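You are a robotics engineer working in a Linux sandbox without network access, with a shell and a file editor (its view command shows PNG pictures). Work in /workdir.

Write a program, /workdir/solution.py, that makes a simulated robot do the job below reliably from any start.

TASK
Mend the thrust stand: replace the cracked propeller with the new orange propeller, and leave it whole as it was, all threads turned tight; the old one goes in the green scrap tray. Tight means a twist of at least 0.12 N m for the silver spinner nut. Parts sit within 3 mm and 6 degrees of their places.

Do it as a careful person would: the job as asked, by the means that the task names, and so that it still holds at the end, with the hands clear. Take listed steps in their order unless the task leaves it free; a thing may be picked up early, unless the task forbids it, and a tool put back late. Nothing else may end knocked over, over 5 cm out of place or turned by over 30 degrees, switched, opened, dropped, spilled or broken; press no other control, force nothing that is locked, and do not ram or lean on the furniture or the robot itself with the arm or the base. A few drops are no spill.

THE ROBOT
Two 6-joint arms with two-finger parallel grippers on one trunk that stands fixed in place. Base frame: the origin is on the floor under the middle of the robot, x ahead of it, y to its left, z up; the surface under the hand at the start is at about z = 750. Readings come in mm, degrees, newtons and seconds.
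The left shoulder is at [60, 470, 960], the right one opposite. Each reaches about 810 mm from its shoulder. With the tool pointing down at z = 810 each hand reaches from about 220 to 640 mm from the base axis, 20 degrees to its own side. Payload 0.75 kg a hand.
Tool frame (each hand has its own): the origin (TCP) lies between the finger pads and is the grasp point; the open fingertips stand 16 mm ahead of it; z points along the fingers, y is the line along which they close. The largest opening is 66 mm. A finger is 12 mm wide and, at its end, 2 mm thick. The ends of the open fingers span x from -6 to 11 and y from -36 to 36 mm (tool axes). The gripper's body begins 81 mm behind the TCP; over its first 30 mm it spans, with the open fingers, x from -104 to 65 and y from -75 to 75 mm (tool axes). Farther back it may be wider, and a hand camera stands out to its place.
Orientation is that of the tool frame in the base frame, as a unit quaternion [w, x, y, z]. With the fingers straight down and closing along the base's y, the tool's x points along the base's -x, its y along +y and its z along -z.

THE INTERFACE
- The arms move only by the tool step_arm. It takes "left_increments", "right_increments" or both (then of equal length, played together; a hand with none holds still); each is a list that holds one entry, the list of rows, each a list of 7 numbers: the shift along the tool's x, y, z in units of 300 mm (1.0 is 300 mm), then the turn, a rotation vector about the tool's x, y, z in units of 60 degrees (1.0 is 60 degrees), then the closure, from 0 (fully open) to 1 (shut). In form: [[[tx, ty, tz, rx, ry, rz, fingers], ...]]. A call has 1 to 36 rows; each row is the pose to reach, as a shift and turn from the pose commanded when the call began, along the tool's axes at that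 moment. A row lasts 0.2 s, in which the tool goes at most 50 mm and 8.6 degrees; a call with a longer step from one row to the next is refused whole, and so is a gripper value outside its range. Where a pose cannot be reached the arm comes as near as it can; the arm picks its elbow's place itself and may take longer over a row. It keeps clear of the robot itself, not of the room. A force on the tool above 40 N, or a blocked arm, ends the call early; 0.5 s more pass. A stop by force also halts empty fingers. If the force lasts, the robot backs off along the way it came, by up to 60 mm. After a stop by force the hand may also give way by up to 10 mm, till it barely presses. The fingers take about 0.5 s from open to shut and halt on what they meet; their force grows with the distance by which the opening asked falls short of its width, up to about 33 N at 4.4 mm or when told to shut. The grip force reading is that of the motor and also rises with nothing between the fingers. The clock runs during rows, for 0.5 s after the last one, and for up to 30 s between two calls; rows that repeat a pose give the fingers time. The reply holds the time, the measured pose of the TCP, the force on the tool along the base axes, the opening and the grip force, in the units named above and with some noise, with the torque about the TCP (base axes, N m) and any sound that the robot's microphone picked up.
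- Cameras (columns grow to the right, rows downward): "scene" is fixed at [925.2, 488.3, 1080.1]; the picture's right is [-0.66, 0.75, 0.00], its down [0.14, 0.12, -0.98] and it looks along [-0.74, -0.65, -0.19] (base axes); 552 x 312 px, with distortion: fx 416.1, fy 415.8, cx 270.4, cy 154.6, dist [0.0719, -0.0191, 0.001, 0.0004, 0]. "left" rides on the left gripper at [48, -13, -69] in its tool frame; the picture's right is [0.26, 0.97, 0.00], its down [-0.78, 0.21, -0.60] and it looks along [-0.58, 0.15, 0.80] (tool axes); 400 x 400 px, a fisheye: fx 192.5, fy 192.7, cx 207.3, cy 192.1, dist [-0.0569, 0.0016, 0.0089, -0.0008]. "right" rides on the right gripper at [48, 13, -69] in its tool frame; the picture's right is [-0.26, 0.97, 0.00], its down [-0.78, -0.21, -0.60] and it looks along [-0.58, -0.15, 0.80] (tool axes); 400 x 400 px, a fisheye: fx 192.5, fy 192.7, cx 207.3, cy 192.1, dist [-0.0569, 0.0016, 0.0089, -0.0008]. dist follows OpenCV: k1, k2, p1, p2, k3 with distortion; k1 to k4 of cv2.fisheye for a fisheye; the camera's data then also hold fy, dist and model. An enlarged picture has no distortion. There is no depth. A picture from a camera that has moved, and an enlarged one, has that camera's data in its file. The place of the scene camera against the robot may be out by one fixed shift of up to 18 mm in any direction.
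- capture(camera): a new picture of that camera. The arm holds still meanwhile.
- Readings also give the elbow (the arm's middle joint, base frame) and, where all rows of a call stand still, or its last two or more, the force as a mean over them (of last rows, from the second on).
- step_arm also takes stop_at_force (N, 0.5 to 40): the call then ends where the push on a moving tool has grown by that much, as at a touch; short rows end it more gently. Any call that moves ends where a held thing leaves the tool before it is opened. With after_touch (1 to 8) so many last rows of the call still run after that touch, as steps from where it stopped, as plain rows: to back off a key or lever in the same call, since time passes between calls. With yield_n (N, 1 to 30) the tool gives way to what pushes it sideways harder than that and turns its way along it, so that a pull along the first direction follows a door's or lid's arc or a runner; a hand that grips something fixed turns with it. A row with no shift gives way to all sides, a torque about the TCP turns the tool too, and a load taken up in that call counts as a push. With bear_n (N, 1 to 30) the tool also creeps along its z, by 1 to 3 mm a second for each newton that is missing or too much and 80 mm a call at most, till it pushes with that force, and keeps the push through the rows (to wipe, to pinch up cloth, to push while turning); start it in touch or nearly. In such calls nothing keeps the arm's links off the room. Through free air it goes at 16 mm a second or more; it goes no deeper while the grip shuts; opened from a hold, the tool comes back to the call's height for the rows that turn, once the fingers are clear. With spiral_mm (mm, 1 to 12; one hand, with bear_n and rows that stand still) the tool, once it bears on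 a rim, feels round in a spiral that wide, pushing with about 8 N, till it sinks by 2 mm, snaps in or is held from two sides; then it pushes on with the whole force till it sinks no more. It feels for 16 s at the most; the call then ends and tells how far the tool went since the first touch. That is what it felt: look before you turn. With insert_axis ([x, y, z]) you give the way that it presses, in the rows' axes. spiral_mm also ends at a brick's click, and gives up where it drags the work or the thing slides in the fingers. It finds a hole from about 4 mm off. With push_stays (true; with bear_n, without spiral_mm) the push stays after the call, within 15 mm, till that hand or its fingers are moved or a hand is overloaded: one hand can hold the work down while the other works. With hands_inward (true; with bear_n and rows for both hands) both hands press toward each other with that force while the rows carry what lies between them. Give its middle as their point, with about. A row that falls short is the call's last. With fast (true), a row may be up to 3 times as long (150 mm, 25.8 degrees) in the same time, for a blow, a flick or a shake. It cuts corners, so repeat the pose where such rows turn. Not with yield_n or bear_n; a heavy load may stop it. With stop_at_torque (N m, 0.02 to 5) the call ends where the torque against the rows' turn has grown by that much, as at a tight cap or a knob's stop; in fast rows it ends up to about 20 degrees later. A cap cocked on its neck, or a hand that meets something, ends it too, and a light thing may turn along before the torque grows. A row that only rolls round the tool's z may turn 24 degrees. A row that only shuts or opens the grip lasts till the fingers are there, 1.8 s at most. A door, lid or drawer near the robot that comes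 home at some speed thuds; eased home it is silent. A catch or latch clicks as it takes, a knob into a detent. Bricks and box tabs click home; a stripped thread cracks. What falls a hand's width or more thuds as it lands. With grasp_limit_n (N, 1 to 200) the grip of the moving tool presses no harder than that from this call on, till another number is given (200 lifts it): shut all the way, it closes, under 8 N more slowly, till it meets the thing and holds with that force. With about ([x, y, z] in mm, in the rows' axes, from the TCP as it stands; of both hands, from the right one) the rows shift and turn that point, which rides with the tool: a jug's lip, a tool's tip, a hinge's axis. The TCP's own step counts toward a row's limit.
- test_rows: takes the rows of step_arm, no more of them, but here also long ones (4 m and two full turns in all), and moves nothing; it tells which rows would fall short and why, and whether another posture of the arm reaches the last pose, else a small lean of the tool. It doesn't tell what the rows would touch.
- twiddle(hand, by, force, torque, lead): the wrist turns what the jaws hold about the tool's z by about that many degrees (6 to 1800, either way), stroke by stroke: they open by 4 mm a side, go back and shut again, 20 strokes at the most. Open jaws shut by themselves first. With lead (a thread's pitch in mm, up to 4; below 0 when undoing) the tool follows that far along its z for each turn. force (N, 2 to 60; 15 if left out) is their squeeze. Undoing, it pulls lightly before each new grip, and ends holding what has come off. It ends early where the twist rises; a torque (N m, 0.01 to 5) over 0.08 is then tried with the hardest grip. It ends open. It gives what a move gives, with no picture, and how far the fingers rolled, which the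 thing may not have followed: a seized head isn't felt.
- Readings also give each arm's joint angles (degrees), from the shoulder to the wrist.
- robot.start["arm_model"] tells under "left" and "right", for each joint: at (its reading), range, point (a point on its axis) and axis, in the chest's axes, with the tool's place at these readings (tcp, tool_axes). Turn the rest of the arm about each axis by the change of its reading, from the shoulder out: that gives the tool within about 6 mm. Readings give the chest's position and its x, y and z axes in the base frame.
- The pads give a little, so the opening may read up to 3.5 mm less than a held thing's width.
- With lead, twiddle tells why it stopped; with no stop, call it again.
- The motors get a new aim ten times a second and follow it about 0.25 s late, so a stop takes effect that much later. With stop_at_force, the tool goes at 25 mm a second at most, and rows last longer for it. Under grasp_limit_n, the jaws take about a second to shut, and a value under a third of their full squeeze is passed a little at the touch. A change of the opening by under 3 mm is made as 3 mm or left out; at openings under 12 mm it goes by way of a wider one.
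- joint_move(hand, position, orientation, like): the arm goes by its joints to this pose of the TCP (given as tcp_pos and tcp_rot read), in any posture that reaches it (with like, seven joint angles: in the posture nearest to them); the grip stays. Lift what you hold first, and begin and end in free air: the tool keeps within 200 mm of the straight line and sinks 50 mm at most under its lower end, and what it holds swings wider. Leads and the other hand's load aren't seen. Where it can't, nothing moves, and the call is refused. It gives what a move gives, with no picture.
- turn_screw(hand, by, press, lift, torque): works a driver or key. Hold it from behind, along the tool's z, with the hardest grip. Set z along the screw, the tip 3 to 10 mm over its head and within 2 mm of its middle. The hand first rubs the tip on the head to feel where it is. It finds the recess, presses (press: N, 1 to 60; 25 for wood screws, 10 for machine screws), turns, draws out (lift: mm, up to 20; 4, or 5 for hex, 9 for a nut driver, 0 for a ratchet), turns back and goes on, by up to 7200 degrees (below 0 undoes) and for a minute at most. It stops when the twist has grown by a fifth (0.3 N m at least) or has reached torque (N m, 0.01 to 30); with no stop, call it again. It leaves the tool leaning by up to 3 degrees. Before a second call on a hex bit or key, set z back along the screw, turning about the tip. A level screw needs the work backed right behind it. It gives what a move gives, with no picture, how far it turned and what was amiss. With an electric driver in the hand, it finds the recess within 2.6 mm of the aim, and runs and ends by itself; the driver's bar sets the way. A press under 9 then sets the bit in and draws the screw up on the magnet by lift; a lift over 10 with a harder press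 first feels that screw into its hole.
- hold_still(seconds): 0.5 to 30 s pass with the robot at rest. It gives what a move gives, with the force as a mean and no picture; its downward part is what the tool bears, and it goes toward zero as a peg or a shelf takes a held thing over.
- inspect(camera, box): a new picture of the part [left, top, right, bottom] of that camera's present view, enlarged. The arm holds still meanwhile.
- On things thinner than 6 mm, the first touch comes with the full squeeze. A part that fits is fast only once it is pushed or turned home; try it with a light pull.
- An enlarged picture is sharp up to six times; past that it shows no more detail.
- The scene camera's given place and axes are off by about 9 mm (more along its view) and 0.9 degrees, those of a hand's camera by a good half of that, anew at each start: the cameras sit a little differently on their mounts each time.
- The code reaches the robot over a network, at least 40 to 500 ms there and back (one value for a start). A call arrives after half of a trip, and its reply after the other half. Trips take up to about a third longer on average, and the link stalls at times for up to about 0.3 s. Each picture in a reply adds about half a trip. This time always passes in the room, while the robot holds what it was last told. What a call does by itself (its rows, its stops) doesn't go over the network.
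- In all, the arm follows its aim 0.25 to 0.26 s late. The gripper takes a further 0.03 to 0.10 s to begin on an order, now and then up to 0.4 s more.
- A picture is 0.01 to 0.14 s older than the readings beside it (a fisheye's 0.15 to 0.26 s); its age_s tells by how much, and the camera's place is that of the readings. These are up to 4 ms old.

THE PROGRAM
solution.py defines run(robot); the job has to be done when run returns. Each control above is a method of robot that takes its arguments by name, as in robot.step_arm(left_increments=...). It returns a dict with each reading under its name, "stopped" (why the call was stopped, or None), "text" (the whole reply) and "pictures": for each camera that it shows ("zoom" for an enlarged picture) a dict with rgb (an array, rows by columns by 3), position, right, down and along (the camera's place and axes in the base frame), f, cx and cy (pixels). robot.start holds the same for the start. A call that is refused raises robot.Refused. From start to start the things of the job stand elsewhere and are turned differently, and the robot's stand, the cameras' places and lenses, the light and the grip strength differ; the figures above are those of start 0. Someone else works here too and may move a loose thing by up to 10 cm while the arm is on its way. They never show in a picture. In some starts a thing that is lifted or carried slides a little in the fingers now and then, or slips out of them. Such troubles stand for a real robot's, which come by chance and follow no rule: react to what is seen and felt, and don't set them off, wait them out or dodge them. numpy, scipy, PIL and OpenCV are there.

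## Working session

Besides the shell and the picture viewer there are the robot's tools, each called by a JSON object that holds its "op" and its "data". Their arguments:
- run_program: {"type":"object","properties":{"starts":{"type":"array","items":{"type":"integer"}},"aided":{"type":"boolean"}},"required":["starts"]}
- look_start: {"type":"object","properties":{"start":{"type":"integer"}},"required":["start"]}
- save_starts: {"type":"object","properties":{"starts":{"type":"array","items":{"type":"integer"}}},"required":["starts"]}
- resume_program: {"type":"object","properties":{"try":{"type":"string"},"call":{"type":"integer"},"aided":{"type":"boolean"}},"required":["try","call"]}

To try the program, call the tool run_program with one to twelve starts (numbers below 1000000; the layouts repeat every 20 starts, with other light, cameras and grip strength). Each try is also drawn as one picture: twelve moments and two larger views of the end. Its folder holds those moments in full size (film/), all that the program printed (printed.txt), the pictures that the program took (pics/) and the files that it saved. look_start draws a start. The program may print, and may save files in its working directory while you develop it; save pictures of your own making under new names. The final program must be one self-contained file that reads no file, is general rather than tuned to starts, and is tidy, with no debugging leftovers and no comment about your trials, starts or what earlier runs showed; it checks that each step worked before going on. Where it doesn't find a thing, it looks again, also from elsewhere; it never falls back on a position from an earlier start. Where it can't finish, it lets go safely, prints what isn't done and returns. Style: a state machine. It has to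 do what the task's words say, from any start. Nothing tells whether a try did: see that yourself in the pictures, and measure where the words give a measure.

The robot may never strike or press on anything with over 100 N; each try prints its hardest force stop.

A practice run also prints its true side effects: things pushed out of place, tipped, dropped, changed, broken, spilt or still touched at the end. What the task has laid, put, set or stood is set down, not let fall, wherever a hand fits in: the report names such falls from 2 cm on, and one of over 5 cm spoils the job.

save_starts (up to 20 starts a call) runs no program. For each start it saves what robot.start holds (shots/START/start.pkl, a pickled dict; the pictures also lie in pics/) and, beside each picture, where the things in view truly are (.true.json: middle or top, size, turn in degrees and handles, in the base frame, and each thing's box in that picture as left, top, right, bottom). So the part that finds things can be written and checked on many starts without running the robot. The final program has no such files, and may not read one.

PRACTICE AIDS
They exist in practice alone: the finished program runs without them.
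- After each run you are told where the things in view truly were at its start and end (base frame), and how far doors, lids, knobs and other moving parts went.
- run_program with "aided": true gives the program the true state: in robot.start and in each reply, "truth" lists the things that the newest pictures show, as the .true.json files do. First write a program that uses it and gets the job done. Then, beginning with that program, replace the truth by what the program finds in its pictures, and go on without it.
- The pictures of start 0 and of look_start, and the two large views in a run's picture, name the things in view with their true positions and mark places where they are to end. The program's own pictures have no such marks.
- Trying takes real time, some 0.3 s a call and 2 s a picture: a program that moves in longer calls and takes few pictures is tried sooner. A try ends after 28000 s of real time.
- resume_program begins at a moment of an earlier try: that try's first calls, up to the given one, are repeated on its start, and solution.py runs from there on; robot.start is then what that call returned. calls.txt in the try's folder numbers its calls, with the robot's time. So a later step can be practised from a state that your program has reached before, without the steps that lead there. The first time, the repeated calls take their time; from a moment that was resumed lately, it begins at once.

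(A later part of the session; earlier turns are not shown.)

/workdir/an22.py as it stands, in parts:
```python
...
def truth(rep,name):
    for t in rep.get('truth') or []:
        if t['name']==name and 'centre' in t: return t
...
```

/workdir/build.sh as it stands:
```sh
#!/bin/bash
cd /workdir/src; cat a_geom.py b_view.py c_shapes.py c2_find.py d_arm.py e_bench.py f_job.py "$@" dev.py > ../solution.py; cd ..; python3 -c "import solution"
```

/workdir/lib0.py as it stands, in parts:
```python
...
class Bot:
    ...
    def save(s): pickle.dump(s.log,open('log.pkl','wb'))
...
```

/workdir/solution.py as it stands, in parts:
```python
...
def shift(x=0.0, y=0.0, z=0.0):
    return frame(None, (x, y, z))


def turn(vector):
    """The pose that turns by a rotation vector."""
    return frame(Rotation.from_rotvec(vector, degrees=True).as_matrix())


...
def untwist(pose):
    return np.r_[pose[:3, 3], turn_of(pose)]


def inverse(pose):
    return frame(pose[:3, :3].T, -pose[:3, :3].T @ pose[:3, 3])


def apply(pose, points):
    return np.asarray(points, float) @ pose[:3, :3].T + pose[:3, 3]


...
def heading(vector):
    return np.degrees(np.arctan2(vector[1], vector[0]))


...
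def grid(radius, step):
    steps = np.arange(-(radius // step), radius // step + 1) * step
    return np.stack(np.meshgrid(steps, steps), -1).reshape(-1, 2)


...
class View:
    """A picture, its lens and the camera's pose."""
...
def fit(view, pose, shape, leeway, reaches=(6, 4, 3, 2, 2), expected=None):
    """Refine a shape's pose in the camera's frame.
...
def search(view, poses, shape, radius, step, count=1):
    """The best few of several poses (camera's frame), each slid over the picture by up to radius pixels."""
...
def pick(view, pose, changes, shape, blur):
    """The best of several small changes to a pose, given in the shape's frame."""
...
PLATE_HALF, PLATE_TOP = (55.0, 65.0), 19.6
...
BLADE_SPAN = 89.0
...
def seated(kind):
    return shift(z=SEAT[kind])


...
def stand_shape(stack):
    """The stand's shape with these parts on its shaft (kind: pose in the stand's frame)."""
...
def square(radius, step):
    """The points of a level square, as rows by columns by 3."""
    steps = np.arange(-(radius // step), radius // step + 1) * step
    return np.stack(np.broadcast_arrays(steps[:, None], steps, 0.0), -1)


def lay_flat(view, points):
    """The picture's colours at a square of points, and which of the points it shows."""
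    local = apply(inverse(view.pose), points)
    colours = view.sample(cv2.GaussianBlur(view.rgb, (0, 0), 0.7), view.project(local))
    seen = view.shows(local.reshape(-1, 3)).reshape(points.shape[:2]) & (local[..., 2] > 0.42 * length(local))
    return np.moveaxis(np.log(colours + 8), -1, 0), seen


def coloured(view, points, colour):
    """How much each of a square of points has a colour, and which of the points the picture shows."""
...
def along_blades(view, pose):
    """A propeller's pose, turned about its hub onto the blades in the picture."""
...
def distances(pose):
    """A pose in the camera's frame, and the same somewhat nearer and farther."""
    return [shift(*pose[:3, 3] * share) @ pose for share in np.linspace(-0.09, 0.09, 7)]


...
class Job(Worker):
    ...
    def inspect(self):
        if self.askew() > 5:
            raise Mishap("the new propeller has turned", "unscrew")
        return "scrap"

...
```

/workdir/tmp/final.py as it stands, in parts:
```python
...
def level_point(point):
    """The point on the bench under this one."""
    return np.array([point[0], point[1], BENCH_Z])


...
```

```bash
cd /workdir && cat src/d_arm.py; cat src/dev.py; cat runs/041_start214/pics/066_left.json; cat runs/041_start214/pics/065_zoom.json
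```

```text
# ---------------------------------------------------------------- an arm

DOWN = frame(np.diag([-1.0, 1.0, -1.0]))
FULL_OPENING = 66.0


class Chain:
    """An arm's kinematics, as its readings go."""

    def __init__(self, start, side):
        model = start["arm_model"][side]
        self.used = [i for i, axis in enumerate(model["axis"]) if any(axis)]
        chest = from_axes(start["chest axes"], start["chest position"])
        self.zero = np.array(model["at"])[self.used]
        self.limits = np.array(model["range"])[self.used]
        self.points = apply(chest, model["point"])[self.used]
        self.axes = unit(np.array(model["axis"])[self.used]) @ chest[:3, :3].T
        self.tool = chest @ from_axes(model["tool_axes"], model["tcp"])
        shoulder, elbow, _, wrist = self.points[1:5]
        self.shoulder = shoulder
        self.upper_arm, self.forearm = length(elbow - shoulder), length(wrist - elbow)
        self.wrist = apply(inverse(self.tool), wrist)

    def forward(self, angles):
        """The tool's pose, and how it shifts and turns for a degree at each joint."""
        turns = Rotation.from_rotvec(self.axes * (angles - self.zero)[:, None], degrees=True).as_matrix()
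        pose, axes, points = np.eye(4), [], []
        for rotation, axis, point in zip(turns, self.axes, self.points):
            axes.append(pose[:3, :3] @ axis)
            points.append(apply(pose, point))
            pose = pose @ frame(rotation, point - rotation @ point)
        pose = pose @ self.tool
        return pose, np.c_[np.radians(np.cross(axes, pose[:3, 3] - points)), axes].T

    def solve(self, goal, angles):
        """The joint angles that come nearest to a pose."""
        scale = np.array([1, 1, 1, 10, 10, 10])
        for _ in range(60):
            pose, slope = self.forward(angles)
            slope, miss = slope * scale[:, None], difference(goal, pose) * scale
            step = np.linalg.solve(slope.T @ slope + 0.01 * np.eye(6), slope.T @ miss)
            before, angles = angles, np.clip(angles + step * min(1, 15 / max(np.abs(step).max(), 1e-9)),
                                             *self.limits.T)
            if np.abs(angles - before).max() < 1e-3:
                break
        return angles

    def wrists(self, poses):
        """The ways from the shoulder to the wrist at poses of the tool."""
        return poses[..., :3, :3] @ self.wrist + poses[..., :3, 3] - self.shoulder

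    def wrist_bend(self, poses):
        """The angle between the forearm and the tool at each of several poses."""
        ways = self.wrists(poses)
        spans = length(ways)
        cosine = (spans ** 2 + self.forearm ** 2 - self.upper_arm ** 2) / (2 * spans * self.forearm)
        pitch = np.arcsin(ways[:, 2] / spans) - np.arccos(np.clip(cosine, -1, 1))
        forearms = np.c_[unit(ways[:, :2]) * np.cos(pitch)[:, None], np.sin(pitch)]
        return np.degrees(np.arccos(np.clip((forearms * poses[:, :3, 2]).sum(1), -1, 1)))


class Arm:
    """Moves one hand to true poses, and takes its pictures."""

    HALF_BAND = np.array([0.28, 0.8, 0.3, 0.2, 0.2, 0.3])
    ERROR_SIZE = np.array([0.6, 0.6, 0.6, 2.0, 2.0, 2.0, 5.0, 5.0, 5.0, 1.0])
    SHOULDER, WRIST = 1, [3, 4]

    def __init__(self, robot, side):
        self.robot, self.side = robot, side
        self.outward = 1 if side == "left" else -1
        self.chain = Chain(robot.start, side)
        self.read(robot.start)
        pitch_axis = self.chain.forward(self.angles)[1][3:, self.SHOULDER]
        droop = np.clip(np.degrees(np.cross(self.reading[:3, 2], -Z) @ pitch_axis), -2, 2)
        self.slack = np.c_[droop * np.array([0, 0.5, 0.5, 0, 0, 0]), self.HALF_BAND]
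        self.doubt = [np.diag([0.2, 0.25 * half]) ** 2 for half in self.HALF_BAND]
        self.aim = self.command(np.zeros(6))
        self.closure = 1 - self.opening / FULL_OPENING
        self.mount = inverse(self.reading) @ View(robot.start["pictures"][side]).pose
        self.errors = np.zeros(10)
        self.held = self.gripped = self.stopped_at = None
        self.oriented = False

    # What the readings mean

    def read(self, reply):
        w, *xyz = reply[self.side + "_tcp_rot"]
        self.reading = frame(Rotation.from_quat([*xyz, w]).as_matrix(), reply[self.side + "_tcp_pos"])
        self.angles = self.chain.solve(self.reading, np.array(reply[self.side + "_joint angles"])[self.chain.used])
        self.opening = reply[self.side + "_opening"]
        self.force = np.array(reply[self.side + "_force"])
        self.torque = reply[self.side + "_torque"] @ self.reading[:3, 2]
        return reply

    def corrected(self, reading, errors):
        """The true pose for a reading, if the joints and the arm's footing are off by these errors."""
        angles = self.chain.solve(reading, self.angles)
        bent = self.chain.forward(angles + errors[:6])[0] @ inverse(self.chain.forward(angles)[0]) @ reading
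        return displaced(bent, np.r_[errors[6:9], 0, 0, errors[9]])

    @property
    def pose(self):
        return self.corrected(self.reading, self.errors)

    def turns_to(self, goal):
        """How far each joint has to turn to bring the tool to a true pose."""
        reading = goal
        for _ in range(4):
            reading = displaced(reading, difference(goal, self.corrected(reading, self.errors)))
        return self.chain.solve(reading, self.angles) - self.angles

    def learn_errors(self, camera):
        """Change the errors as little as will explain this true pose of the camera."""
        for _ in range(3):
            miss, slope = jacobian(lambda e: difference(self.corrected(self.reading, e) @ self.mount, camera),
                                   self.errors)
            self.errors = self.errors - self.ERROR_SIZE * np.linalg.lstsq(slope * self.ERROR_SIZE, miss, rcond=None)[0]

    def spare_reach(self, goals):
        """How much farther than to these true poses the arm could reach."""
        chain = self.chain
        ways = chain.wrists(goals) - chain.wrists(self.pose) + chain.wrists(self.reading)
        return chain.upper_arm + chain.forearm - length(ways)

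    def shoulder_bearing(self, point):
        return heading(self.chain.shoulder - point)

    # Pictures

    def place_view(self, picture):
        view = View(picture)
        view.pose = self.pose @ self.mount
        view.screens = [fingers_screen(self.mount, self.opening)]
        if self.held:
            view.screens.append(part_screen(inverse(self.mount) @ self.held.pose, self.held.kind))
        return view

    def look(self, points=None, margin=8):
        """A new picture: the whole view, or enlarged round these points.

        An enlargement keeps off the fisheye's rim, where it would come out coarse.
        """
        if points is None:
            return self.place_view(self.robot.capture(camera=self.side)["pictures"][self.side])
        whole = View(self.robot.start["pictures"][self.side])
        pixels = whole.project(apply(inverse(self.pose @ self.mount), points))
        half = np.clip(np.ptp(pixels, axis=0).max() / 2 + margin, 34, 110)
        middle = np.clip((pixels.min(0) + pixels.max(0)) / 2, half + 1, whole.size - half - 1)
        while length(np.abs(middle - whole.centre) + half) > 1.18 * whole.focal[0]:
            middle += unit(whole.centre - middle)
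        box = [int(round(v)) for v in (*(middle - half), *(middle + half))]
        return self.place_view(self.robot.inspect(camera=self.side, box=box)["pictures"]["zoom"])

    def calibrate(self):
        """Find how the camera sits on the hand, from the open fingers in its picture."""
        outline = fingers_outline(self.opening)
        view = self.look(apply(self.pose, outline[:, :3] * (1, 0.8, 0) + TIP_Z * Z), 32)
        view.screens = []
        given = inverse(self.mount)
        rough = search(view, [shift(z=z) @ given for z in range(-14, 15, 2)], lambda eye: outline, 54, 3)[0]
        pose, share, count = fit(view, rough, lambda eye: outline, (8, 8, 8, 0.3, 0.3, 0.3))
        note("calibrate", self.side, share, count, untwist(self.mount) - untwist(inverse(pose)))
        if share < 0.8 or count < 40:
            return False
        self.mount = inverse(pose)
        return True

    # Motion
    # A joint only moves once its command leads it by its sag plus half its dead band.
    # These two, the joint's slack, are learnt whenever the hand moves freely.

    def command(self, turns, share=1.0):
        """The pose to command for a share of these turns of the joints. Joints that needn't turn rest mid-band."""
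        sag, half_band = self.slack.T
        lead = sag + half_band * np.sign(turns) * ramp(np.abs(turns), 0.02, 0.06)
        return self.chain.forward(self.angles + share * turns + lead)[0]

    def learn_slack(self, turned):
        leads = self.chain.solve(self.aim, self.angles) - self.angles
        for slack, doubt, lead, turned_by in zip(self.slack, self.doubt, leads, turned):
            doubt[0, 0] += 0.02 ** 2 + (0.015 * length(turned[1:3])) ** 2
            if abs(turned_by) > 0.25 or abs(lead - slack[0]) > slack[1] + 0.05:
                row = np.array([1, np.sign(turned_by if abs(turned_by) > 0.25 else lead - slack[0])])
                gain = doubt @ row / (row @ doubt @ row + 0.15 ** 2)
                slack += gain * (lead - row @ slack)
                doubt -= np.outer(gain, row @ doubt)

    def play(self, aims, **options):
        """Send the commanded pose through these aims, one to a row. Tells why it stopped, if it did."""
        steps = np.array([untwist(inverse(self.aim) @ aim) for aim in aims])
        steps[:, 5] = np.unwrap(steps[:, 5], period=360)
        rows = [[*(step / (300, 300, 300, 60, 60, 60)).tolist(), float(self.closure)] for step in steps]
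        reply = self.read(self.robot.step_arm(**{self.side + "_increments": [rows]}, **options))
        self.aim = self.command(np.zeros(6)) if reply["stopped"] or "out of reach" in reply["text"] else aims[-1]
        return reply["stopped"]

    def steer(self, turns, pace=30.0, free=True):
        """Take up the slack, and go straight to where these turns of the joints lead, by pace mm a row."""
        before, begin, end = self.angles, self.command(turns, 0), self.command(turns)
        way = difference(end, begin)
        count = int(max(length(way[:3]) / pace, length(way[3:]) / 7.5)) + 1
        aims = [displaced(begin, way * k / count) for k in range(count + 1)] + [end]
        for first in range(0, len(aims), 36):
            stopped = self.play(aims[first:first + 36])
            if stopped and "left the tool" in stopped:
                raise Mishap(f"what the {self.side} hand held has slipped out")
            if stopped:
                raise Mishap(f"the {self.side} arm met something in its way", weight=7)
        if free:
            self.learn_slack(self.angles - before)

    def move(self, goal, pace=None):
        self.steer(self.turns_to(goal), pace or (18.0 if self.held else 30.0))

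    def relax(self):
        """Stop pushing on what the hand touches."""
        self.steer(np.zeros(6), free=False)

    def miss(self, goal):
        """The way from the fingertips to where they would be at this pose."""
        return difference(goal @ shift(z=TIP_Z), self.pose @ shift(z=TIP_Z))

    def tip_slope(self):
        """How the fingertips shift for a degree at each joint."""
        pose, slope = self.chain.forward(self.angles)
        return slope[:3] + np.radians(np.cross(slope[3:].T, TIP_Z * pose[:3, 2])).T

    def settle(self, goal, sideways=0.7, upright=1.0, hover=0.0):
        """Bring the fingertips to their place, or to where the shoulder alone will lower them onto it.

        Each joint that moves adds to the scatter, so the last corrections are left to shoulder and wrist.
        """
        for tries in range(30):
            if tries > 6:
                sideways, upright = sideways + 0.05, upright + 0.1
            miss, slope, turns = self.miss(goal), self.tip_slope(), np.zeros(6)
            joints = [self.SHOULDER, *self.WRIST]
            turns[joints] = np.linalg.solve(slope[:, joints], miss[:3])
            aside, high = length(slope[:, self.WRIST] @ turns[self.WRIST]), -miss[2] - hover
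            note("  settle", miss, aside, high)
            if aside > 3.5 or abs(high) > 6 or length(miss[3:]) > 1.6:
                self.move(shift(z=hover) @ goal, 10.0)
            elif aside > sideways or abs(high) > upright:
                turns[self.SHOULDER] = -high / slope[2, self.SHOULDER] * (abs(high) > upright)
                turns[self.WRIST] *= aside > sideways
                self.steer(turns)
            else:
                return
        raise Mishap(f"the {self.side} hand does not come to rest in its place")

    def slide(self, rise, step=2.5, force=8.0, swing=False):
        """Go up or down in small steps: straight, or by a swing of the shoulder. Tells whether nothing was met.

        stopped_at keeps the pose in which the hand first got about as far as it did in the end.
        """
        start, sign, asked, gone, path = self.pose, np.sign(rise), 0.0, 0.0, []
        self.stopped_at = start
        while gone < abs(rise) - step / 2:
            asked += step
            if swing:
                turns = np.eye(6)[self.SHOULDER] * sign * (asked - gone) / self.tip_slope()[2, self.SHOULDER]
            else:
                turns = self.turns_to(shift(z=sign * asked) @ start)
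            self.steer(turns, free=False)
            gone = -sign * self.miss(start)[2]
            note("  slide", asked, gone, self.miss(start)[:2], self.force)
            path.append((gone, self.pose))
            self.stopped_at = next(pose for reached, pose in path if reached > gone - 0.6)
            pushing = -sign * self.force[2] > force or swing and length(self.miss(start)[:2]) > 2.2
            if asked - gone > (3.5 if pushing else 14):
                self.relax()
                return False
        return True

    def roll_room(self, sign):
        """How far the wrist can still roll that way about the tool's z."""
        sense = np.sign(self.chain.axes[-1] @ self.chain.tool[:3, 2])
        return self.chain.limits[-1, 1] - 10 - sign * sense * self.angles[-1]

    def roll(self, by, pace=22.0, **options):
        """Roll about the tool's z, by pace degrees a row. Tells how far it went."""
        count, room = int(abs(by) / pace) + 1, self.roll_room(1)
        self.play([self.aim @ turn(Z * by * k / count) for k in (*range(1, count + 1), count)], **options)
        return room - self.roll_room(1)

    def set_fingers(self, opening):
        self.closure = float(np.clip(1 - opening / FULL_OPENING, 0, 1))
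        self.play([self.command(np.zeros(6))] * 3)

    def grips(self, kind):
        """Whether the fingers are shut on something as wide as this kind of part."""
        return self.closure == 1 and 2 * RADIUS[kind] - 5.5 < self.opening < max(2 * RADIUS[kind], HEIGHT[kind]) + 2.5


# ---- development only
import pickle as _pickle, traceback as _tb
_OUT=[]
_KEPT=[]; _KEEP=False
def note(*a,keep=None):
    if keep is not None and _KEEP: _KEPT.append((len(_OUT),keep,list(keep[0].screens)))
    _OUT.append(' '.join(np.array2string(x,precision=2,suppress_small=True,max_line_width=250) if isinstance(x,np.ndarray) else '%.2f'%x if isinstance(x,(float,np.floating)) else str(x) for x in a))
_SHORT={'new orange propeller':'new','blue thrust washer':'washer','silver spinner nut':'nut','cracked propeller':'old','thrust stand':'stand','propeller peg':'peg','green scrap tray':'tray'}
class _Rec:
    def __init__(s,r):
        s._r=r; s.start=r.start; s.Refused=r.Refused; s.calls=[]; s.old={}; s._t(r.start)
    def _t(s,rep):
        tr={_SHORT[t['name']]:(*[int(c) for c in t['centre']],int(t['yaw']),t['tilt']) for t in rep.get('truth') or [] if 'centre' in t and t['name'] in _SHORT}
        ch={k:v for k,v in tr.items() if s.old.get(k)!=v}; s.old.update(tr)
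        if ch: note('    T#%d'%len(s.calls),*[f'{k}:{v}' for k,v in ch.items()])
    def __getattr__(s,n):
        def f(**k):
            try: rep=getattr(s._r,n)(**k)
            except s.Refused as e:
                s.calls.append((n,k,('refused',str(e)))); note('REFUSED',n,str(e)); raise
            s.calls.append((n,k,rep)); s._t(rep)
            extra=[l for l in rep['text'].split('\n') if not any(w in l.split(':')[0] for w in ('time_s','mean force','_tcp_','_force','_torque','_opening','_joint angles','_elbow','joints allow','chest ','times; it has','taken','truth'))]
            if n=='step_arm' and (extra or rep.get('stopped')):
                h='left' if 'left_increments' in k else 'right'
                note('!#%d'%len(s.calls),rep.get('stopped'),extra,rep.get(h+'_tcp_pos'),'F',rep.get(h+'_force'),'open',rep.get(h+'_opening'))
            if rep.get('pictures') and n!='step_arm': note('    #%d'%len(s.calls),n,k.get('camera'))
            return rep
        return f
_main=run
def run(robot):
    r=_Rec(robot)
    try: _main(r)
    except Exception:
        note(_tb.format_exc()); print(_tb.format_exc()[-300:])
    finally:
        _pickle.dump((r.start,r.calls),open('log.pkl','wb')); open('notes.txt','w').write('\n'.join(_OUT)+'\n')
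{"position": [321.5, 34.5, 1009.3], "right": [0.694, 0.7199, 0.0097], "down": [0.5822, -0.5691, 0.5807], "along": [0.4236, -0.3973, -0.814], "f": 192.5, "cx": 207.3, "cy": 192.1, "fy": 192.7, "dist": [-0.0569, 0.0016, 0.0089, -0.0008], "model": "fisheye", "age_s": 0.222}{"position": [321.5, 34.5, 1009.3], "right": [0.694, 0.7199, 0.0097], "down": [0.5822, -0.5691, 0.5807], "along": [0.4236, -0.3973, -0.8141], "f": 265.4, "cx": 206.8, "cy": 445.9, "age_s": 0.203}
```

```bash
cd /workdir && ./build.sh && cp solution.py tmp/devsol.py && cp tmp/solution_final_036.py solution.py && cat > tmp/t214.py <<'EOF'
import sys, json, numpy as np, cv2
sys.path.insert(0,'/workdir/tmp')
from devsol import *
import devsol
from PIL import Image
def load(run,n):
    d=json.load(open(f'/workdir/runs/{run}/pics/{n}.json')); d['rgb']=np.array(Image.open(f'/workdir/runs/{run}/pics/{n}.png').convert('RGB'))
    return View(d)
z=load('041_start214','065_zoom'); w=load('041_start214','066_left')
stack={'nut':seated('nut'),'washer':seated('washer'),'propeller':seated('propeller')@turn(Z*90)}
shape=stand_shape(stack)
expected=inverse(z.pose)@shift(325,30,750)
poses=[p@turn(Z*y) for p in distances(expected) for y in (-6,-3,0,3,6)]
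pose=search(z,poses,plate_outline,60,3)[0]
pose=fit(z,pose,plate_outline,(10,10,10,5,5,5),(8,6,4,3))[0]
tilts=[shift(z=PLATE_TOP)@turn((*t,0))@shift(z=-PLATE_TOP) for t in grid(4,0.4)]
pose=pick(z,pose,tilts,shape,1.5)
pose,share,count=fit(z,pose,shape,(10,10,10,5,5,5),(4,3,2,2))
print(share,count,untwist(z.pose@pose))
stand=shift(325,30,750)
w.pose=stand@inverse(pose); z.pose=w.pose
for y0 in (80,85,90,95,100):
    p=stand@seated('propeller')@turn(Z*y0)
    print(y0,[round(heading(along_blades(v,p)[:3,0]),1) for v in (w,z)])
p=stand@seated('propeller')@turn(Z*90)
pts=square(BLADE_SPAN+20,1.0)
ims=[]
for v in (w,z):
    o,seen=coloured(v,apply(p,pts+4.5*Z),orangeness)
    c,_=lay_flat(v,apply(p,pts+4.5*Z))
    rgb=np.moveaxis(np.exp(c)-8,0,-1).clip(0,255).astype(np.uint8)
    ims.append(np.hstack([rgb,np.repeat((o*255).astype(np.uint8)[...,None],3,-1)]))
Image.fromarray(np.vstack(ims)).resize((876,876)).save('/workdir/tmp/b214.png')
EOF
python3 tmp/t214.py
```

```text
0.9915254237288136 117 [ 3.30986216e+02  2.43916464e+01  7.42506241e+02  1.65251951e-01
 -2.19434828e+00 -1.23390263e+00]
80 [np.float64(81.3), np.float64(84.6)]
85 [np.float64(82.3), np.float64(84.8)]
90 [np.float64(83.5), np.float64(85.0)]
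95 [np.float64(84.2), np.float64(85.2)]
100 [np.float64(84.3), np.float64(85.3)]
```

View /workdir/tmp/b214.png

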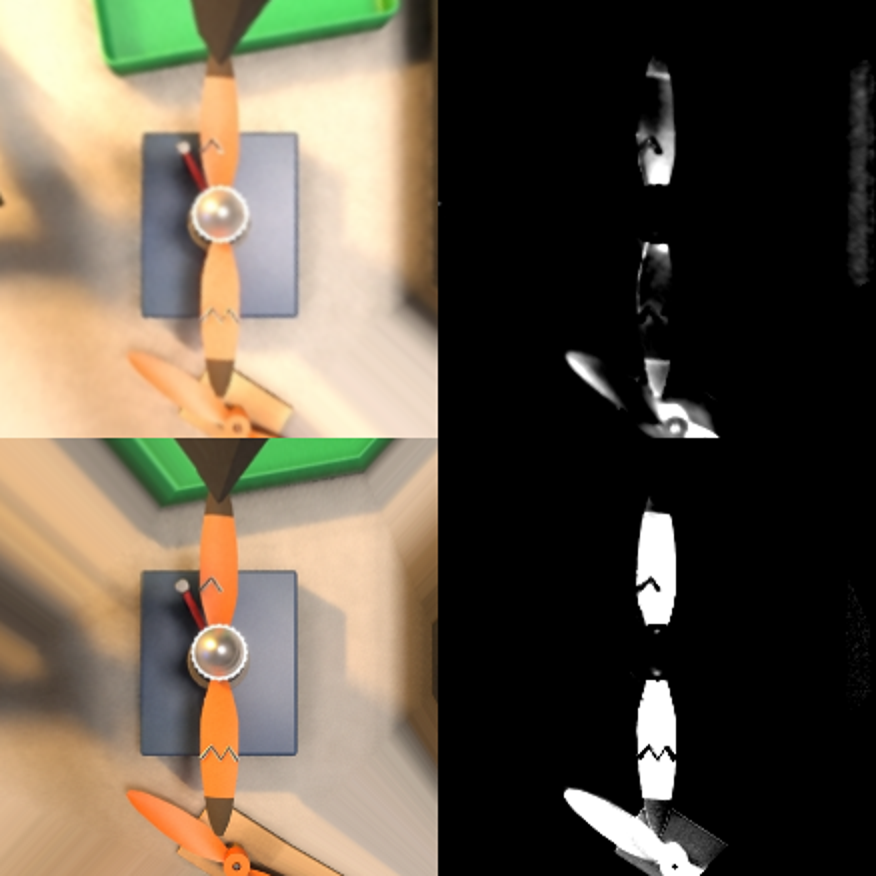

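```bash
cd /workdir && ls; ls shots | head -50 | tr '\n' ' '; ls runs | tr '\n' ' '; ls runs/*/log.pkl | wc -l; du -sh runs; df -h . | tail -1; nproc; cat src/a_geom.py | sed -n 1,118p
```

```text
an1.py
an10.py
an11.py
an12.py
an13.py
an14.py
an15.py
an16.py
an17.py
an18.py
an19.py
an2.py
an20.py
an21.py
an22.py
an23.py
an24.py
an25.py
an26.py
an27.py
an28.py
an29.py
an3.py
an30.py
an31.py
an32.py
an33.py
an34.py
an35.py
an36.py
an37.py
an38.py
an39.py
an4.py
an5.py
an6.py
an7.py
an8.py
an9.py
build.sh
ed.py
final.sh
keep.py
lib0.py
lint.py
mont.py
pics
probe.sh
runs
shots
solution.py
src
src_v1
src_v2
src_v3
src_v4
src_v5
src_v6
src_v7
start0
survey.py
t1.py
tmp
tools.py
v.sh
vis0.py
0 1 10 11 12 13 14 15 16 17 18 19 2 3 4 5 6 7 8 9 002_start0 003_start7 004_start14 004_start19 004_start7 005_start7 006_start7 007_start7 008_start7 009_start7 010_start0 011_start7 012_start7 013_start7 014_start7 015_start7 016_start7 017_start7 018_start7 019_start7 020_start0 020_start12 020_start13 020_start2 020_start5 020_start6 021_start0 021_start2 022_start12 022_start13 022_start7 023_start15 023_start5 023_start6 024_start1 024_start4 024_start8 025_start1 025_start4 025_start8 026_start10 026_start11 026_start3 026_start9 027_start10 027_start11 027_start9 028_start10 028_start11 028_start9 029_start1 029_start10 029_start16 029_start17 029_start18 029_start4 030_start23 030_start28 030_start29 030_start31 030_start34 030_start39 030_start47 030_start52 031_start36 031_start52 031_start53 031_start72 032_start100 032_start101 032_start102 032_start103 032_start104 032_start105 032_start106 032_start107 032_start108 032_start109 032_start110 032_start111 033_start100 033_start107 033_start111 034_start100 034_start101 034_start105 034_start110 035_start101 035_start109 035_start110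 035_start112 036_start200 036_start201 036_start202 036_start203 036_start204 036_start205 036_start206 036_start207 036_start208 036_start209 037_start209 038_start209 039_start203 040_start207 041_start210 041_start211 041_start212 041_start213 041_start214 041_start215 041_start216 041_start217 041_start218 041_start219 92
8.9G	runs
/dev/vda        252G   14G   69G  17% /
2
"""Mend the thrust stand: swap the cracked propeller for the new one.

Lengths are in mm and angles in degrees. Poses are 4 x 4 matrices. The arms'
readings are off by some millimetres and degrees, so each arm corrects them from
what its hand camera sees: first its own fingers, then the stand, whose shape is
fitted to the edges in the picture. The job itself is the state machine in Job.
"""
from collections import namedtuple
from contextlib import suppress

import cv2
import numpy as np
from scipy.optimize import least_squares
from scipy.spatial.transform import Rotation

X, Y, Z = np.eye(3)


class Mishap(Exception):
    """A step did not work. It may if it is begun again, or if the job goes back to the state named in retry.

    weight tells how much of the job's patience it uses up; doubtful is a part that may no longer be in its place.
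    """

    def __init__(self, what, retry=None, weight=1, doubtful=None):
        super().__init__(what)
        self.retry, self.weight, self.doubtful = retry, weight, doubtful


# ---------------------------------------------------------------- geometry

def frame(rotation=None, position=(0, 0, 0)):
    pose = np.eye(4)
    pose[:3, 3] = position
    if rotation is not None:
        pose[:3, :3] = rotation
    return pose


def shift(x=0.0, y=0.0, z=0.0):
    return frame(None, (x, y, z))


def turn(vector):
    """The pose that turns by a rotation vector."""
    return frame(Rotation.from_rotvec(vector, degrees=True).as_matrix())


def twist(six):
    """The pose made of a shift and a rotation vector."""
    return shift(*six[:3]) @ turn(six[3:])


def turn_of(pose):
    return Rotation.from_matrix(pose[:3, :3]).as_rotvec(degrees=True)


def untwist(pose):
    return np.r_[pose[:3, 3], turn_of(pose)]


def inverse(pose):
    return frame(pose[:3, :3].T, -pose[:3, :3].T @ pose[:3, 3])


def apply(pose, points):
    return np.asarray(points, float) @ pose[:3, :3].T + pose[:3, 3]


def difference(goal, pose):
    """The shift and the turn from pose to goal, along their common axes."""
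    return np.r_[goal[:3, 3] - pose[:3, 3], turn_of(goal @ inverse(pose))]


def displaced(pose, six):
    """The pose shifted, and turned about its own origin, along the outer axes."""
    return frame(turn(six[3:])[:3, :3] @ pose[:3, :3], pose[:3, 3] + six[:3])


def length(vector):
    return np.linalg.norm(vector, axis=-1)


def unit(vector):
    vector = np.asarray(vector, float)
    return vector / np.maximum(length(vector), 1e-9)[..., None]


def heading(vector):
    return np.degrees(np.arctan2(vector[1], vector[0]))


def wrapped(angle, period=360.0):
    return (angle + period / 2) % period - period / 2


def lean_of(axis):
    """How far an axis leans from the vertical."""
    return np.degrees(np.arccos(np.clip(axis[2], -1, 1)))


def from_axes(columns, position):
    return frame(Rotation.from_matrix(np.array(columns, float).T).as_matrix(), position)


def grid(radius, step):
    steps = np.arange(-(radius // step), radius // step + 1) * step
    return np.stack(np.meshgrid(steps, steps), -1).reshape(-1, 2)


def ramp(value, low, high):
    return np.clip((value - low) / (high - low), 0, 1)


def jacobian(function, at, step=1e-2):
    value = function(at)
    return value, np.array([(function(at + step * e) - value) / step for e in np.eye(len(at))]).T
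```

```bash
cd /workdir && cat keep.py; cat tools.py | head -60; cat ed.py; ls runs/034_start100 runs/035_start109; grep -h BLADES runs/03[2-5]*/notes.txt | tr '\n' ' '
```

```text
# collect the inputs of fit_part from replays
from tools import *
import sys
for run in sys.argv[1:]:
    S._KEPT.clear(); r=replay(run); out=[]
    for at,(view,kind,poses,radius,tilt),scr in S._KEPT:
        call=[l for l in S._OUT[:at] if l.startswith('    #')][-1].split()[0][1:]
        out.append(dict(run=run,call=int(call),view=view,kind=kind,poses=poses,radius=radius,tilt=tilt,screens=scr,line=S._OUT[at]))
    for o in out:
        sc=[]
        for f in o['screens']:
            c=dict(zip(f.__code__.co_freevars,[x.cell_contents for x in f.__closure__])); sc.append(c)
        o['screens']=sc
    for o in out: o['view'].screens=[]
    pickle.dump(out,open(f'tmp/keep_{run}.pkl','wb')); print(run,len(out),S._OUT[-1][:60])
import pickle, numpy as np, cv2, importlib, sys, glob
import solution as S
from solution import *
np.set_printoptions(precision=2,suppress=True,linewidth=220)
class End(Exception): pass
class Replay:
    class Refused(Exception): pass
    def __init__(s,run,upto=None):
        s.start,s.calls=pickle.load(open(f'runs/{run}/log.pkl','rb')); s.i=0; s.upto=upto
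    def __getattr__(s,n):
        def f(**k):
            if s.i>=len(s.calls) or (s.upto and s.i>=s.upto): raise End()
            m,kk,rep=s.calls[s.i]
            if m!=n: raise End(f'diverged at {s.i+1}: {n} for {m}')
            s.i+=1
            if isinstance(rep,tuple): raise s.Refused(rep[1])
            return rep
        return f
def overlay(view,pose,shape,sc=2,col=(0,255,0),im=None,edges=True):
    if im is None: im=cv2.resize(view.rgb.astype(np.uint8),None,fx=sc,fy=sc,interpolation=cv2.INTER_CUBIC)
    o=visible_outline(view,pose,shape)
    if len(o)==0: return im
    u=view.project(apply(pose,o[:,:3])); q,n,w=find_edges(view,pose,o,2); ok=(length(q-u)<1)&(w>0)
    for p,k in zip(u,ok): cv2.circle(im,tuple(int(round(a*16)) for a in (p+.5)*sc-.5),20,col if k or not edges else (255,0,0),-1,cv2.LINE_AA,4)
    return im
def sheet(ims,out,cols=3,labels=None):
    h=max(i.shape[0] for i in ims); w=max(i.shape[1] for i in ims); cols=min(cols,len(ims))
    W=np.zeros((h*((len(ims)+cols-1)//cols),w*cols,3),np.uint8)
    for k,i in enumerate(ims):
        i=i.copy()
        if labels: cv2.putText(i,str(labels[k]),(3,14),0,.45,(255,255,0),1,cv2.LINE_AA)
        W[k//cols*h:k//cols*h+i.shape[0],k%cols*w:k%cols*w+i.shape[1]]=i
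    cv2.imwrite(out,W[...,::-1])
FITS=[]
def record_fits():
    f0=S.fit
    def f(view,pose,shape,*a,**k):
        r=f0(view,pose,shape,*a,**k); FITS.append((view,pose,shape,r,CUR[0].i if CUR else 0,list(view.screens))); return r
    S.fit=f
CUR=[]
def replay(run,upto=None):
    r=Replay(run,upto); CUR[:]=[r]; S._OUT.clear()
    try: S._main(S._Rec(r))
    except End as e: S._OUT.append(str(e))
    return r
def _screen(c):
    if 'hulls' in c:
        def screen(points):
            flat = points[:, :2] / np.maximum(points[:, 2:], 1e-3); hidden = np.zeros(len(points), bool)
            for hull in c['hulls']:
                inward = unit(np.roll(hull, -1, 0) - hull)[:, ::-1] * (-1, 1)
                hidden |= (((flat[:, None] - hull) * inward).sum(-1) > -0.008).all(1)
            return hidden
        return screen
    return part_screen(inverse(c['to_part']),c['kind'])
def kept(pattern='*'):
    out=[]
    for f in sorted(glob.glob(f'tmp/keep_{pattern}.pkl')):
        for o in pickle.load(open(f,'rb')):
            v=o['view']; v.screens=[_screen(c) for c in o['screens']]; v.blurred={}; v.grain=np.median(length(np.diff(cv2.blur(v.rgb, (2, 3))[::4, ::2], axis=1))); out.append(o)
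def sub(p,*pairs):
    p='/workdir/src/'+p; s=open(p).read()
    for a,b in pairs:
        if isinstance(a,tuple): a=s[s.index(a[0]):s.index(a[1],s.index(a[0]))]
        assert s.count(a)==1,(p,a,s.count(a)); s=s.replace(a,b)
    open(p,'w').write(s)
runs/034_start100:
calls.txt
film
film.png
log.pkl
notes.txt
pics
printed.txt
solution.py

runs/035_start109:
calls.txt
film
film.png
log.pkl
notes.txt
pics
printed.txt
solution.py
BLADES [ 0.    0.   85.    0.    0.   89.65] BLADES [ 0.    0.   85.    0.    0.   90.01] BLADES [  0.     0.    85.     0.     0.   -89.86] BLADES [  0.    0.   85.   -0.   -0.  -90.5] BLADES [  0.     0.    85.     0.     0.   -89.98] BLADES [ 0.    0.   85.    0.    0.   89.94] BLADES [  0.     0.    85.     0.     0.   -88.89] BLADES [ 0.   0.  85.   0.   0.  89.8] BLADES [  0.     0.    85.    -0.    -0.   -90.29] BLADES [  0.     0.    85.    -0.    -0.   -90.56] BLADES [  0.     0.    85.    -0.    -0.   -90.41] BLADES [ 0.    0.   85.    0.    0.   90.15] BLADES [  0.     0.    85.     0.     0.   -89.65] BLADES [ 0.    0.   85.    0.    0.   88.97] BLADES [  0.     0.    85.    -0.    -0.   -94.58] BLADES [  0.     0.    85.     0.     0.   -89.97] BLADES [  0.     0.    85.     0.     0.   -88.87] BLADES [  0.     0.    85.     0.     0.   -89.08] BLADES [  0.     0.    85.     0.     0.   -89.64] BLADES [  0.     0.    85.    -0.    -0.   -90.22] BLADES [  0.     0.    85.     0.     0.   -88.93] BLADES [  0.    0.   85.    0.    0.  -86.8] BLADES [  0.     0.    85.     0.     0.   -86.03] BLADES 89.71 BLADES -90.24 BLADES -90.34 BLADES 89.03 BLADES -91.74 BLADES -91.70 BLADES -87.56 BLADES -89.16 BLADES -89.47 BLADES 89.70 BLADES 90.04 BLADES -90.53 BLADES -90.62 BLADES -89.59 BLADES -89.31 BLADES -90.17 BLADES -89.82 BLADES 90.02 BLADES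 -90.19 BLADES -90.43 BLADES -89.03 BLADES -89.70 BLADES -90.19 BLADES -89.76 BLADES 89.72 BLADES -91.97 BLADES -91.80 
```

```bash
cd /workdir && cat > tmp/collect.py <<'EOF'
import sys, pickle, importlib.util, numpy as np, os, inspect
class End(Exception): pass
class Replay:
    class Refused(Exception): pass
    def __init__(s,run):
        s.start,s.calls=pickle.load(open(f'/workdir/runs/{run}/log.pkl','rb')); s.i=0; s.truth={}; s.t(s.start)
    def t(s,rep):
        for t in rep.get('truth') or []:
            if 'centre' in t: s.truth[t['name']]=(np.array(t['centre']),t['yaw'],t['tilt'],s.i)
    def __getattr__(s,n):
        def f(**k):
            if s.i>=len(s.calls): raise End()
            m,kk,rep=s.calls[s.i]
            if m!=n: raise End(f'diverged at {s.i+1}: {n} for {m}')
            s.i+=1
            if isinstance(rep,tuple): raise s.Refused(rep[1])
            s.t(rep)
            return rep
        return f
def pack(view):
    sc=[dict(zip(f.__code__.co_freevars,[x.cell_contents for x in f.__closure__])) for f in view.screens]
    return dict(rgb=view.rgb.astype(np.uint8),focal=view.focal,centre=view.centre,lens=view.lens,dist=view.dist,pose=view.pose.copy(),screens=sc)
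for run in sys.argv[1:]:
    if os.path.exists(f'/workdir/tmp/ab_{run}.pkl'): continue
    spec=importlib.util.spec_from_file_location('S',f'/workdir/runs/{run}/solution.py'); S=importlib.util.module_from_spec(spec); spec.loader.exec_module(S)
    if not hasattr(S,'along_blades'): print(run,'no along_blades'); continue
    r=Replay(run); out=[]
    ab,mt=S.along_blades,S.match
    def along(view,pose,*a,**k):
        res=ab(view,pose,*a,**k); out.append(dict(what='along',run=run,call=r.i,view=pack(view),pose=pose,res=res,caller=inspect.stack()[1].function,truth=dict(r.truth))); return res
    def match(view,kind,middle,radius,shunned=(),far=np.inf):
        res=mt(view,kind,middle,radius,shunned,far); out.append(dict(what='match',run=run,call=r.i,view=pack(view),kind=kind,middle=middle,radius=radius,shunned=list(shunned),far=far,res=res,caller=inspect.stack()[1].function,truth=dict(r.truth))); return res
    S.along_blades,S.match=along,match
    msg='ok'
    try: S._main(r)
    except End as e: msg='end '+str(e)
    except Exception as e: msg='exc '+repr(e)
    pickle.dump(out,open(f'/workdir/tmp/ab_{run}.pkl','wb')); print(run,len(out),r.i,len(r.calls),msg,flush=True)
EOF
R=$(ls -d runs/03[0-5]*/log.pkl | cut -d/ -f2); A=$(echo "$R" | awk 'NR%2==0'); B=$(echo "$R" | awk 'NR%2==1')
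(OMP_NUM_THREADS=1 python3 tmp/collect.py $A > tmp/cA.txt 2>&1 &) ; (OMP_NUM_THREADS=1 python3 tmp/collect.py $B > tmp/cB.txt 2>&1 &)
cat > tmp/expo.py <<'EOF'
import glob, numpy as np, os
from PIL import Image
for run in sorted(glob.glob('/workdir/runs/03[0-6]*')+glob.glob('/workdir/runs/041*')):
    row=[]
    for side in ('left','right'):
        v=[]
        for f in sorted(glob.glob(run+f'/pics/*_{side}.png'))[1:9]:
            a=np.array(Image.open(f).convert('RGB'))[40:220,90:310].reshape(-1,3).astype(float)
            s=a.sum(1); v.append(np.median(a[s>=np.median(s)],axis=0))
        row.append(np.median(v,axis=0).astype(int) if v else None)
    print(os.path.basename(run),*row)
EOF
python3 tmp/expo.py | awk '!s[substr($1,5)]++'
```

```text
030_start23 [190 166 157] [183 163 124]
030_start28 [240 223 213] [164 147 139]
030_start29 [205 169 148] [162 144 132]
030_start31 [146 138 130] [170 153 144]
030_start34 [191 164 146] [175 159 117]
030_start39 [189 159 150] [205 189 152]
030_start47 [226 202 180] [223 191 148]
030_start52 [206 188 181] [213 196 181]
031_start36 [167 155 146] [163 150 138]
031_start53 [196 177 165] [238 214 187]
031_start72 [213 202 203] [152 142 136]
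032_start100 [223 179 153] [182 160 148]
032_start101 [174 151 131] [182 163 129]
032_start102 [187 164 147] [189 171 151]
032_start103 [153 129 116] [188 185 141]
032_start104 [198 167 149] [159 143 114]
032_start105 [220 197 183] [206 189 171]
032_start106 [199 171 155] [164 146 121]
032_start107 [227 205 182] [185 176 158]
032_start108 [176 162 151] [182 157 140]
032_start109 [196 171 153] [166 148 132]
032_start110 [202 176 156] [177 153 123]
032_start111 [186 172 164] [162 145 130]
035_start112 [230 208 189] [237 209 184]
036_start200 [174 161 145] [214 191 162]
036_start201 [181 154 136] [166 155 115]
036_start202 [192 181 170] [176 159 144]
036_start203 [155 136 127] [175 165 125]
036_start204 [179 170 166] [147 148 130]
036_start205 [216 185 161] [208 179 154]
036_start206 [211 181 163] [184 163 132]
036_start207 [205 178 160] [203 184 149]
036_start208 [195 181 169] [173 161 154]
036_start209 [178 164 158] [166 169 166]
041_start210 [181 166 163] [162 155 132]
041_start211 [196 189 181] [198 179 168]
041_start212 [206 197 199] [208 194 186]
041_start213 [169 155 146] [185 159 131]
041_start214 [252 226 196] [237 212 177]
041_start215 [182 164 152] [176 176 153]
041_start216 [158 155 146] [167 165 132]
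041_start217 [195 175 162] [170 154 114]
041_start218 [209 191 183] [197 207 186]
041_start219 [229 202 190] [202 206 179]
```

```bash
cd /workdir && cat >> tmp/t214.py <<'EOF'
np.set_printoptions(linewidth=200,suppress=True)
for v in (w,z):
    for x in (-60,-45,-25,25,35,60):
        pts=np.array([[x,y,4.5] for y in (-20,-14,-6,-3,0,3,6,14,20)])[None]
        c,_=lay_flat(v,apply(p,pts)); print(x,[tuple(int(k) for k in q) for q in (np.exp(c[:,0].T)-8).round()])
    bench, seen = lay_flat(v, level_point(v.pose[:3, 3] + 50 * v.pose[:3, 2]) + square(200, 8.0))
    bench = bench[:, seen]
    print('white',np.exp(np.median(bench[:, bench.sum(0) >= np.median(bench.sum(0))], axis=1))-8)
EOF
python3 tmp/t214.py | tail -14; cat tmp/cA.txt tmp/cB.txt
```

```text
-60 [(207, 186, 165), (215, 192, 169), (253, 199, 137), (254, 198, 137), (254, 195, 134), (254, 188, 123), (254, 184, 116), (250, 224, 193), (255, 234, 201)]
-45 [(234, 192, 146), (227, 182, 134), (252, 184, 122), (252, 189, 127), (255, 190, 124), (254, 180, 112), (254, 178, 107), (252, 235, 199), (250, 228, 193)]
-25 [(57, 56, 61), (136, 45, 44), (249, 177, 125), (254, 167, 100), (254, 161, 87), (254, 161, 82), (251, 164, 86), (179, 176, 188), (184, 182, 193)]
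25 [(114, 115, 124), (85, 80, 81), (252, 194, 129), (254, 193, 124), (255, 192, 122), (255, 191, 121), (254, 189, 120), (177, 171, 183), (181, 178, 189)]
35 [(106, 109, 118), (84, 76, 75), (254, 198, 129), (255, 196, 127), (254, 194, 124), (255, 195, 127), (253, 194, 126), (165, 161, 175), (168, 168, 182)]
60 [(183, 148, 122), (161, 131, 115), (255, 195, 129), (254, 195, 127), (254, 196, 129), (253, 197, 131), (255, 200, 135), (228, 205, 188), (229, 208, 191)]
white [253.11688 222.38594 191.56676]
-60 [(161, 147, 133), (169, 155, 139), (254, 152, 75), (254, 153, 77), (255, 151, 77), (254, 144, 69), (255, 143, 66), (218, 189, 158), (232, 199, 166)]
-45 [(183, 145, 101), (184, 143, 98), (255, 141, 75), (255, 149, 81), (255, 146, 76), (254, 140, 67), (254, 139, 62), (222, 188, 155), (221, 188, 154)]
-25 [(30, 31, 35), (144, 40, 38), (255, 139, 82), (254, 128, 65), (255, 127, 56), (255, 126, 47), (253, 124, 43), (141, 142, 154), (148, 146, 158)]
25 [(94, 97, 105), (61, 59, 58), (255, 147, 53), (255, 143, 50), (255, 144, 51), (255, 140, 49), (254, 142, 53), (138, 137, 146), (146, 144, 155)]
35 [(83, 86, 95), (56, 54, 51), (253, 146, 53), (254, 143, 51), (254, 143, 52), (255, 144, 53), (255, 145, 59), (127, 127, 139), (131, 132, 146)]
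60 [(143, 113, 93), (114, 91, 80), (253, 142, 49), (254, 145, 54), (255, 148, 59), (254, 149, 62), (255, 151, 71), (184, 167, 154), (185, 170, 157)]
white [200.27596 172.11145 155.78891]
Traceback (most recent call last):
  File "/workdir/tmp/collect.py", line 27, in <module>
    r=Replay(run); out=[]
  File "/workdir/tmp/collect.py", line 6, in __init__
    s.start,s.calls=pickle.load(open(f'/workdir/runs/{run}/log.pkl','rb')); s.i=0; s.truth={}; s.t(s.start)
                                                                                               ~~~^^^^^^^^^
  File "/workdir/tmp/collect.py", line 9, in t
    if 'centre' in t: s.truth[t['name']]=(np.array(t['centre']),t['yaw'],t['tilt'],s.i)
                                                                ~^^^^^^^
KeyError: 'yaw'
Traceback (most recent call last):
  File "/workdir/tmp/collect.py", line 27, in <module>
    r=Replay(run); out=[]
  File "/workdir/tmp/collect.py", line 6, in __init__
    s.start,s.calls=pickle.load(open(f'/workdir/runs/{run}/log.pkl','rb')); s.i=0; s.truth={}; s.t(s.start)
                                                                                               ~~~^^^^^^^^^
  File "/workdir/tmp/collect.py", line 9, in t
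    if 'centre' in t: s.truth[t['name']]=(np.array(t['centre']),t['yaw'],t['tilt'],s.i)
                                                                ~^^^^^^^
KeyError: 'yaw'
```

```bash
cd /workdir && sed -i "s/if 'centre' in t: s.truth/if 'centre' in t and 'yaw' in t: s.truth/" tmp/collect.py && R=$(ls -d runs/03[0-5]*/log.pkl | cut -d/ -f2); A=$(echo "$R" | awk 'NR%2==0'); B=$(echo "$R" | awk 'NR%2==1')
(OMP_NUM_THREADS=1 python3 tmp/collect.py $A > tmp/cA.txt 2>&1 &) ; (OMP_NUM_THREADS=1 python3 tmp/collect.py $B > tmp/cB.txt 2>&1 &) ; sleep 400; cat tmp/cA.txt tmp/cB.txt
```

```text
030_start28 35 485 485 ok
fit_washer: the thrust washer is not where it was
030_start31 40 583 583 ok
030_start39 32 528 528 ok
fit_propeller: the left hand does not come to rest in its place
030_start52 51 837 837 ok
031_start52 36 587 587 ok
031_start72 36 549 549 ok
032_start101 36 522 522 ok
032_start103 32 506 506 ok
032_start105 32 526 526 ok
032_start107 34 540 540 ok
032_start109 35 521 521 ok
032_start111 35 518 518 ok
scrap: the cracked propeller is not seen in the fingers
033_start107 40 595 595 ok
park_nut: the fingers missed the spinner nut
fit_propeller: no hand can move the new propeller
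fit_propeller: no hand can move the new propeller
fit_propeller: no hand can move the new propeller
fit_propeller: no hand can move the new propeller
fit_propeller: the new propeller is not to be seen
Not done: fit the new propeller; fit the washer; fit the nut; turn the nut tight; check the finished work
034_start100 93 458 458 ok
030_start23 36 548 548 ok
030_start29 35 527 527 ok
030_start34 34 546 546 ok
030_start47 34 513 513 ok
031_start36 32 541 541 ok
031_start53 34 522 522 ok
park_nut: the fingers missed the spinner nut
park_nut: the fingers missed the spinner nut
park_nut: the fingers missed the spinner nut
park_nut: the fingers missed the spinner nut
park_nut: the fingers missed the spinner nut
park_nut: the fingers missed the spinner nut
park_nut: the fingers missed the spinner nut
park_nut: the fingers missed the spinner nut
park_nut: the fingers missed the spinner nut
park_nut: the fingers missed the spinner nut
park_nut: the fingers missed the spinner nut
park_nut: the fingers missed the spinner nut
park_nut: the fingers missed the spinner nut
park_nut: the fingers missed the spinner nut
park_nut: the fingers missed the spinner nut
park_nut: the fingers missed the spinner nut
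park_nut: the fingers missed the spinner nut
park_nut: the fingers missed the spinner nut
park_nut: the fingers missed the spinner nut
park_nut: the fingers missed the spinner nut
Not done: take the nut off; take the washer off; lay the cracked propeller in the tray; fit the new propeller; fit the washer; fit the nut; turn the nut tight; check the finished work
032_start100 50 613 613 ok
032_start102 32 543 543 ok
032_start104 37 544 544 ok
032_start106 33 499 499 ok
032_start108 35 512 512 ok
032_start110 39 542 542 ok
033_start100 35 592 592 ok
033_start111 37 561 561 ok
park_nut: the fingers missed the spinner nut
fit_nut: no hand can move the spinner nut
fit_nut: no hand can move the spinner nut
fit_nut: no hand can move the spinner nut
fit_nut: no hand can move the spinner nut
fit_nut: no hand can move the spinner nut
Not done: fit the nut; turn the nut tight; check the finished work
034_start101 53 482 482 ok
park_nut: the fingers missed the spinner nut
fit_nut: no hand can move the spinner nut
fit_nut: no hand can move the spinner nut
fit_nut: no hand can move the spinner nut
fit_nut: no hand can move the spinner nut
fit_nut: no hand can move the spinner nut
Not done: fit the nut; turn the nut tight; check the finished work
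034_start110 64 529 529 ok
park_nut: the fingers missed the spinner nut
scrap: the cracked propeller is not seen in the fingers
fit_nut: no hand can move the spinner nut
fit_nut: no hand can move the spinner nut
fit_nut: no hand can move the spinner nut
fit_nut: no hand can move the spinner nut
fit_nut: no hand can move the spinner nut
Not done: fit the nut; turn the nut tight; check the finished work
035_start109 53 501 501 ok
park_nut: the fingers missed the spinner nut
035_start112 64 658 658 ok
```

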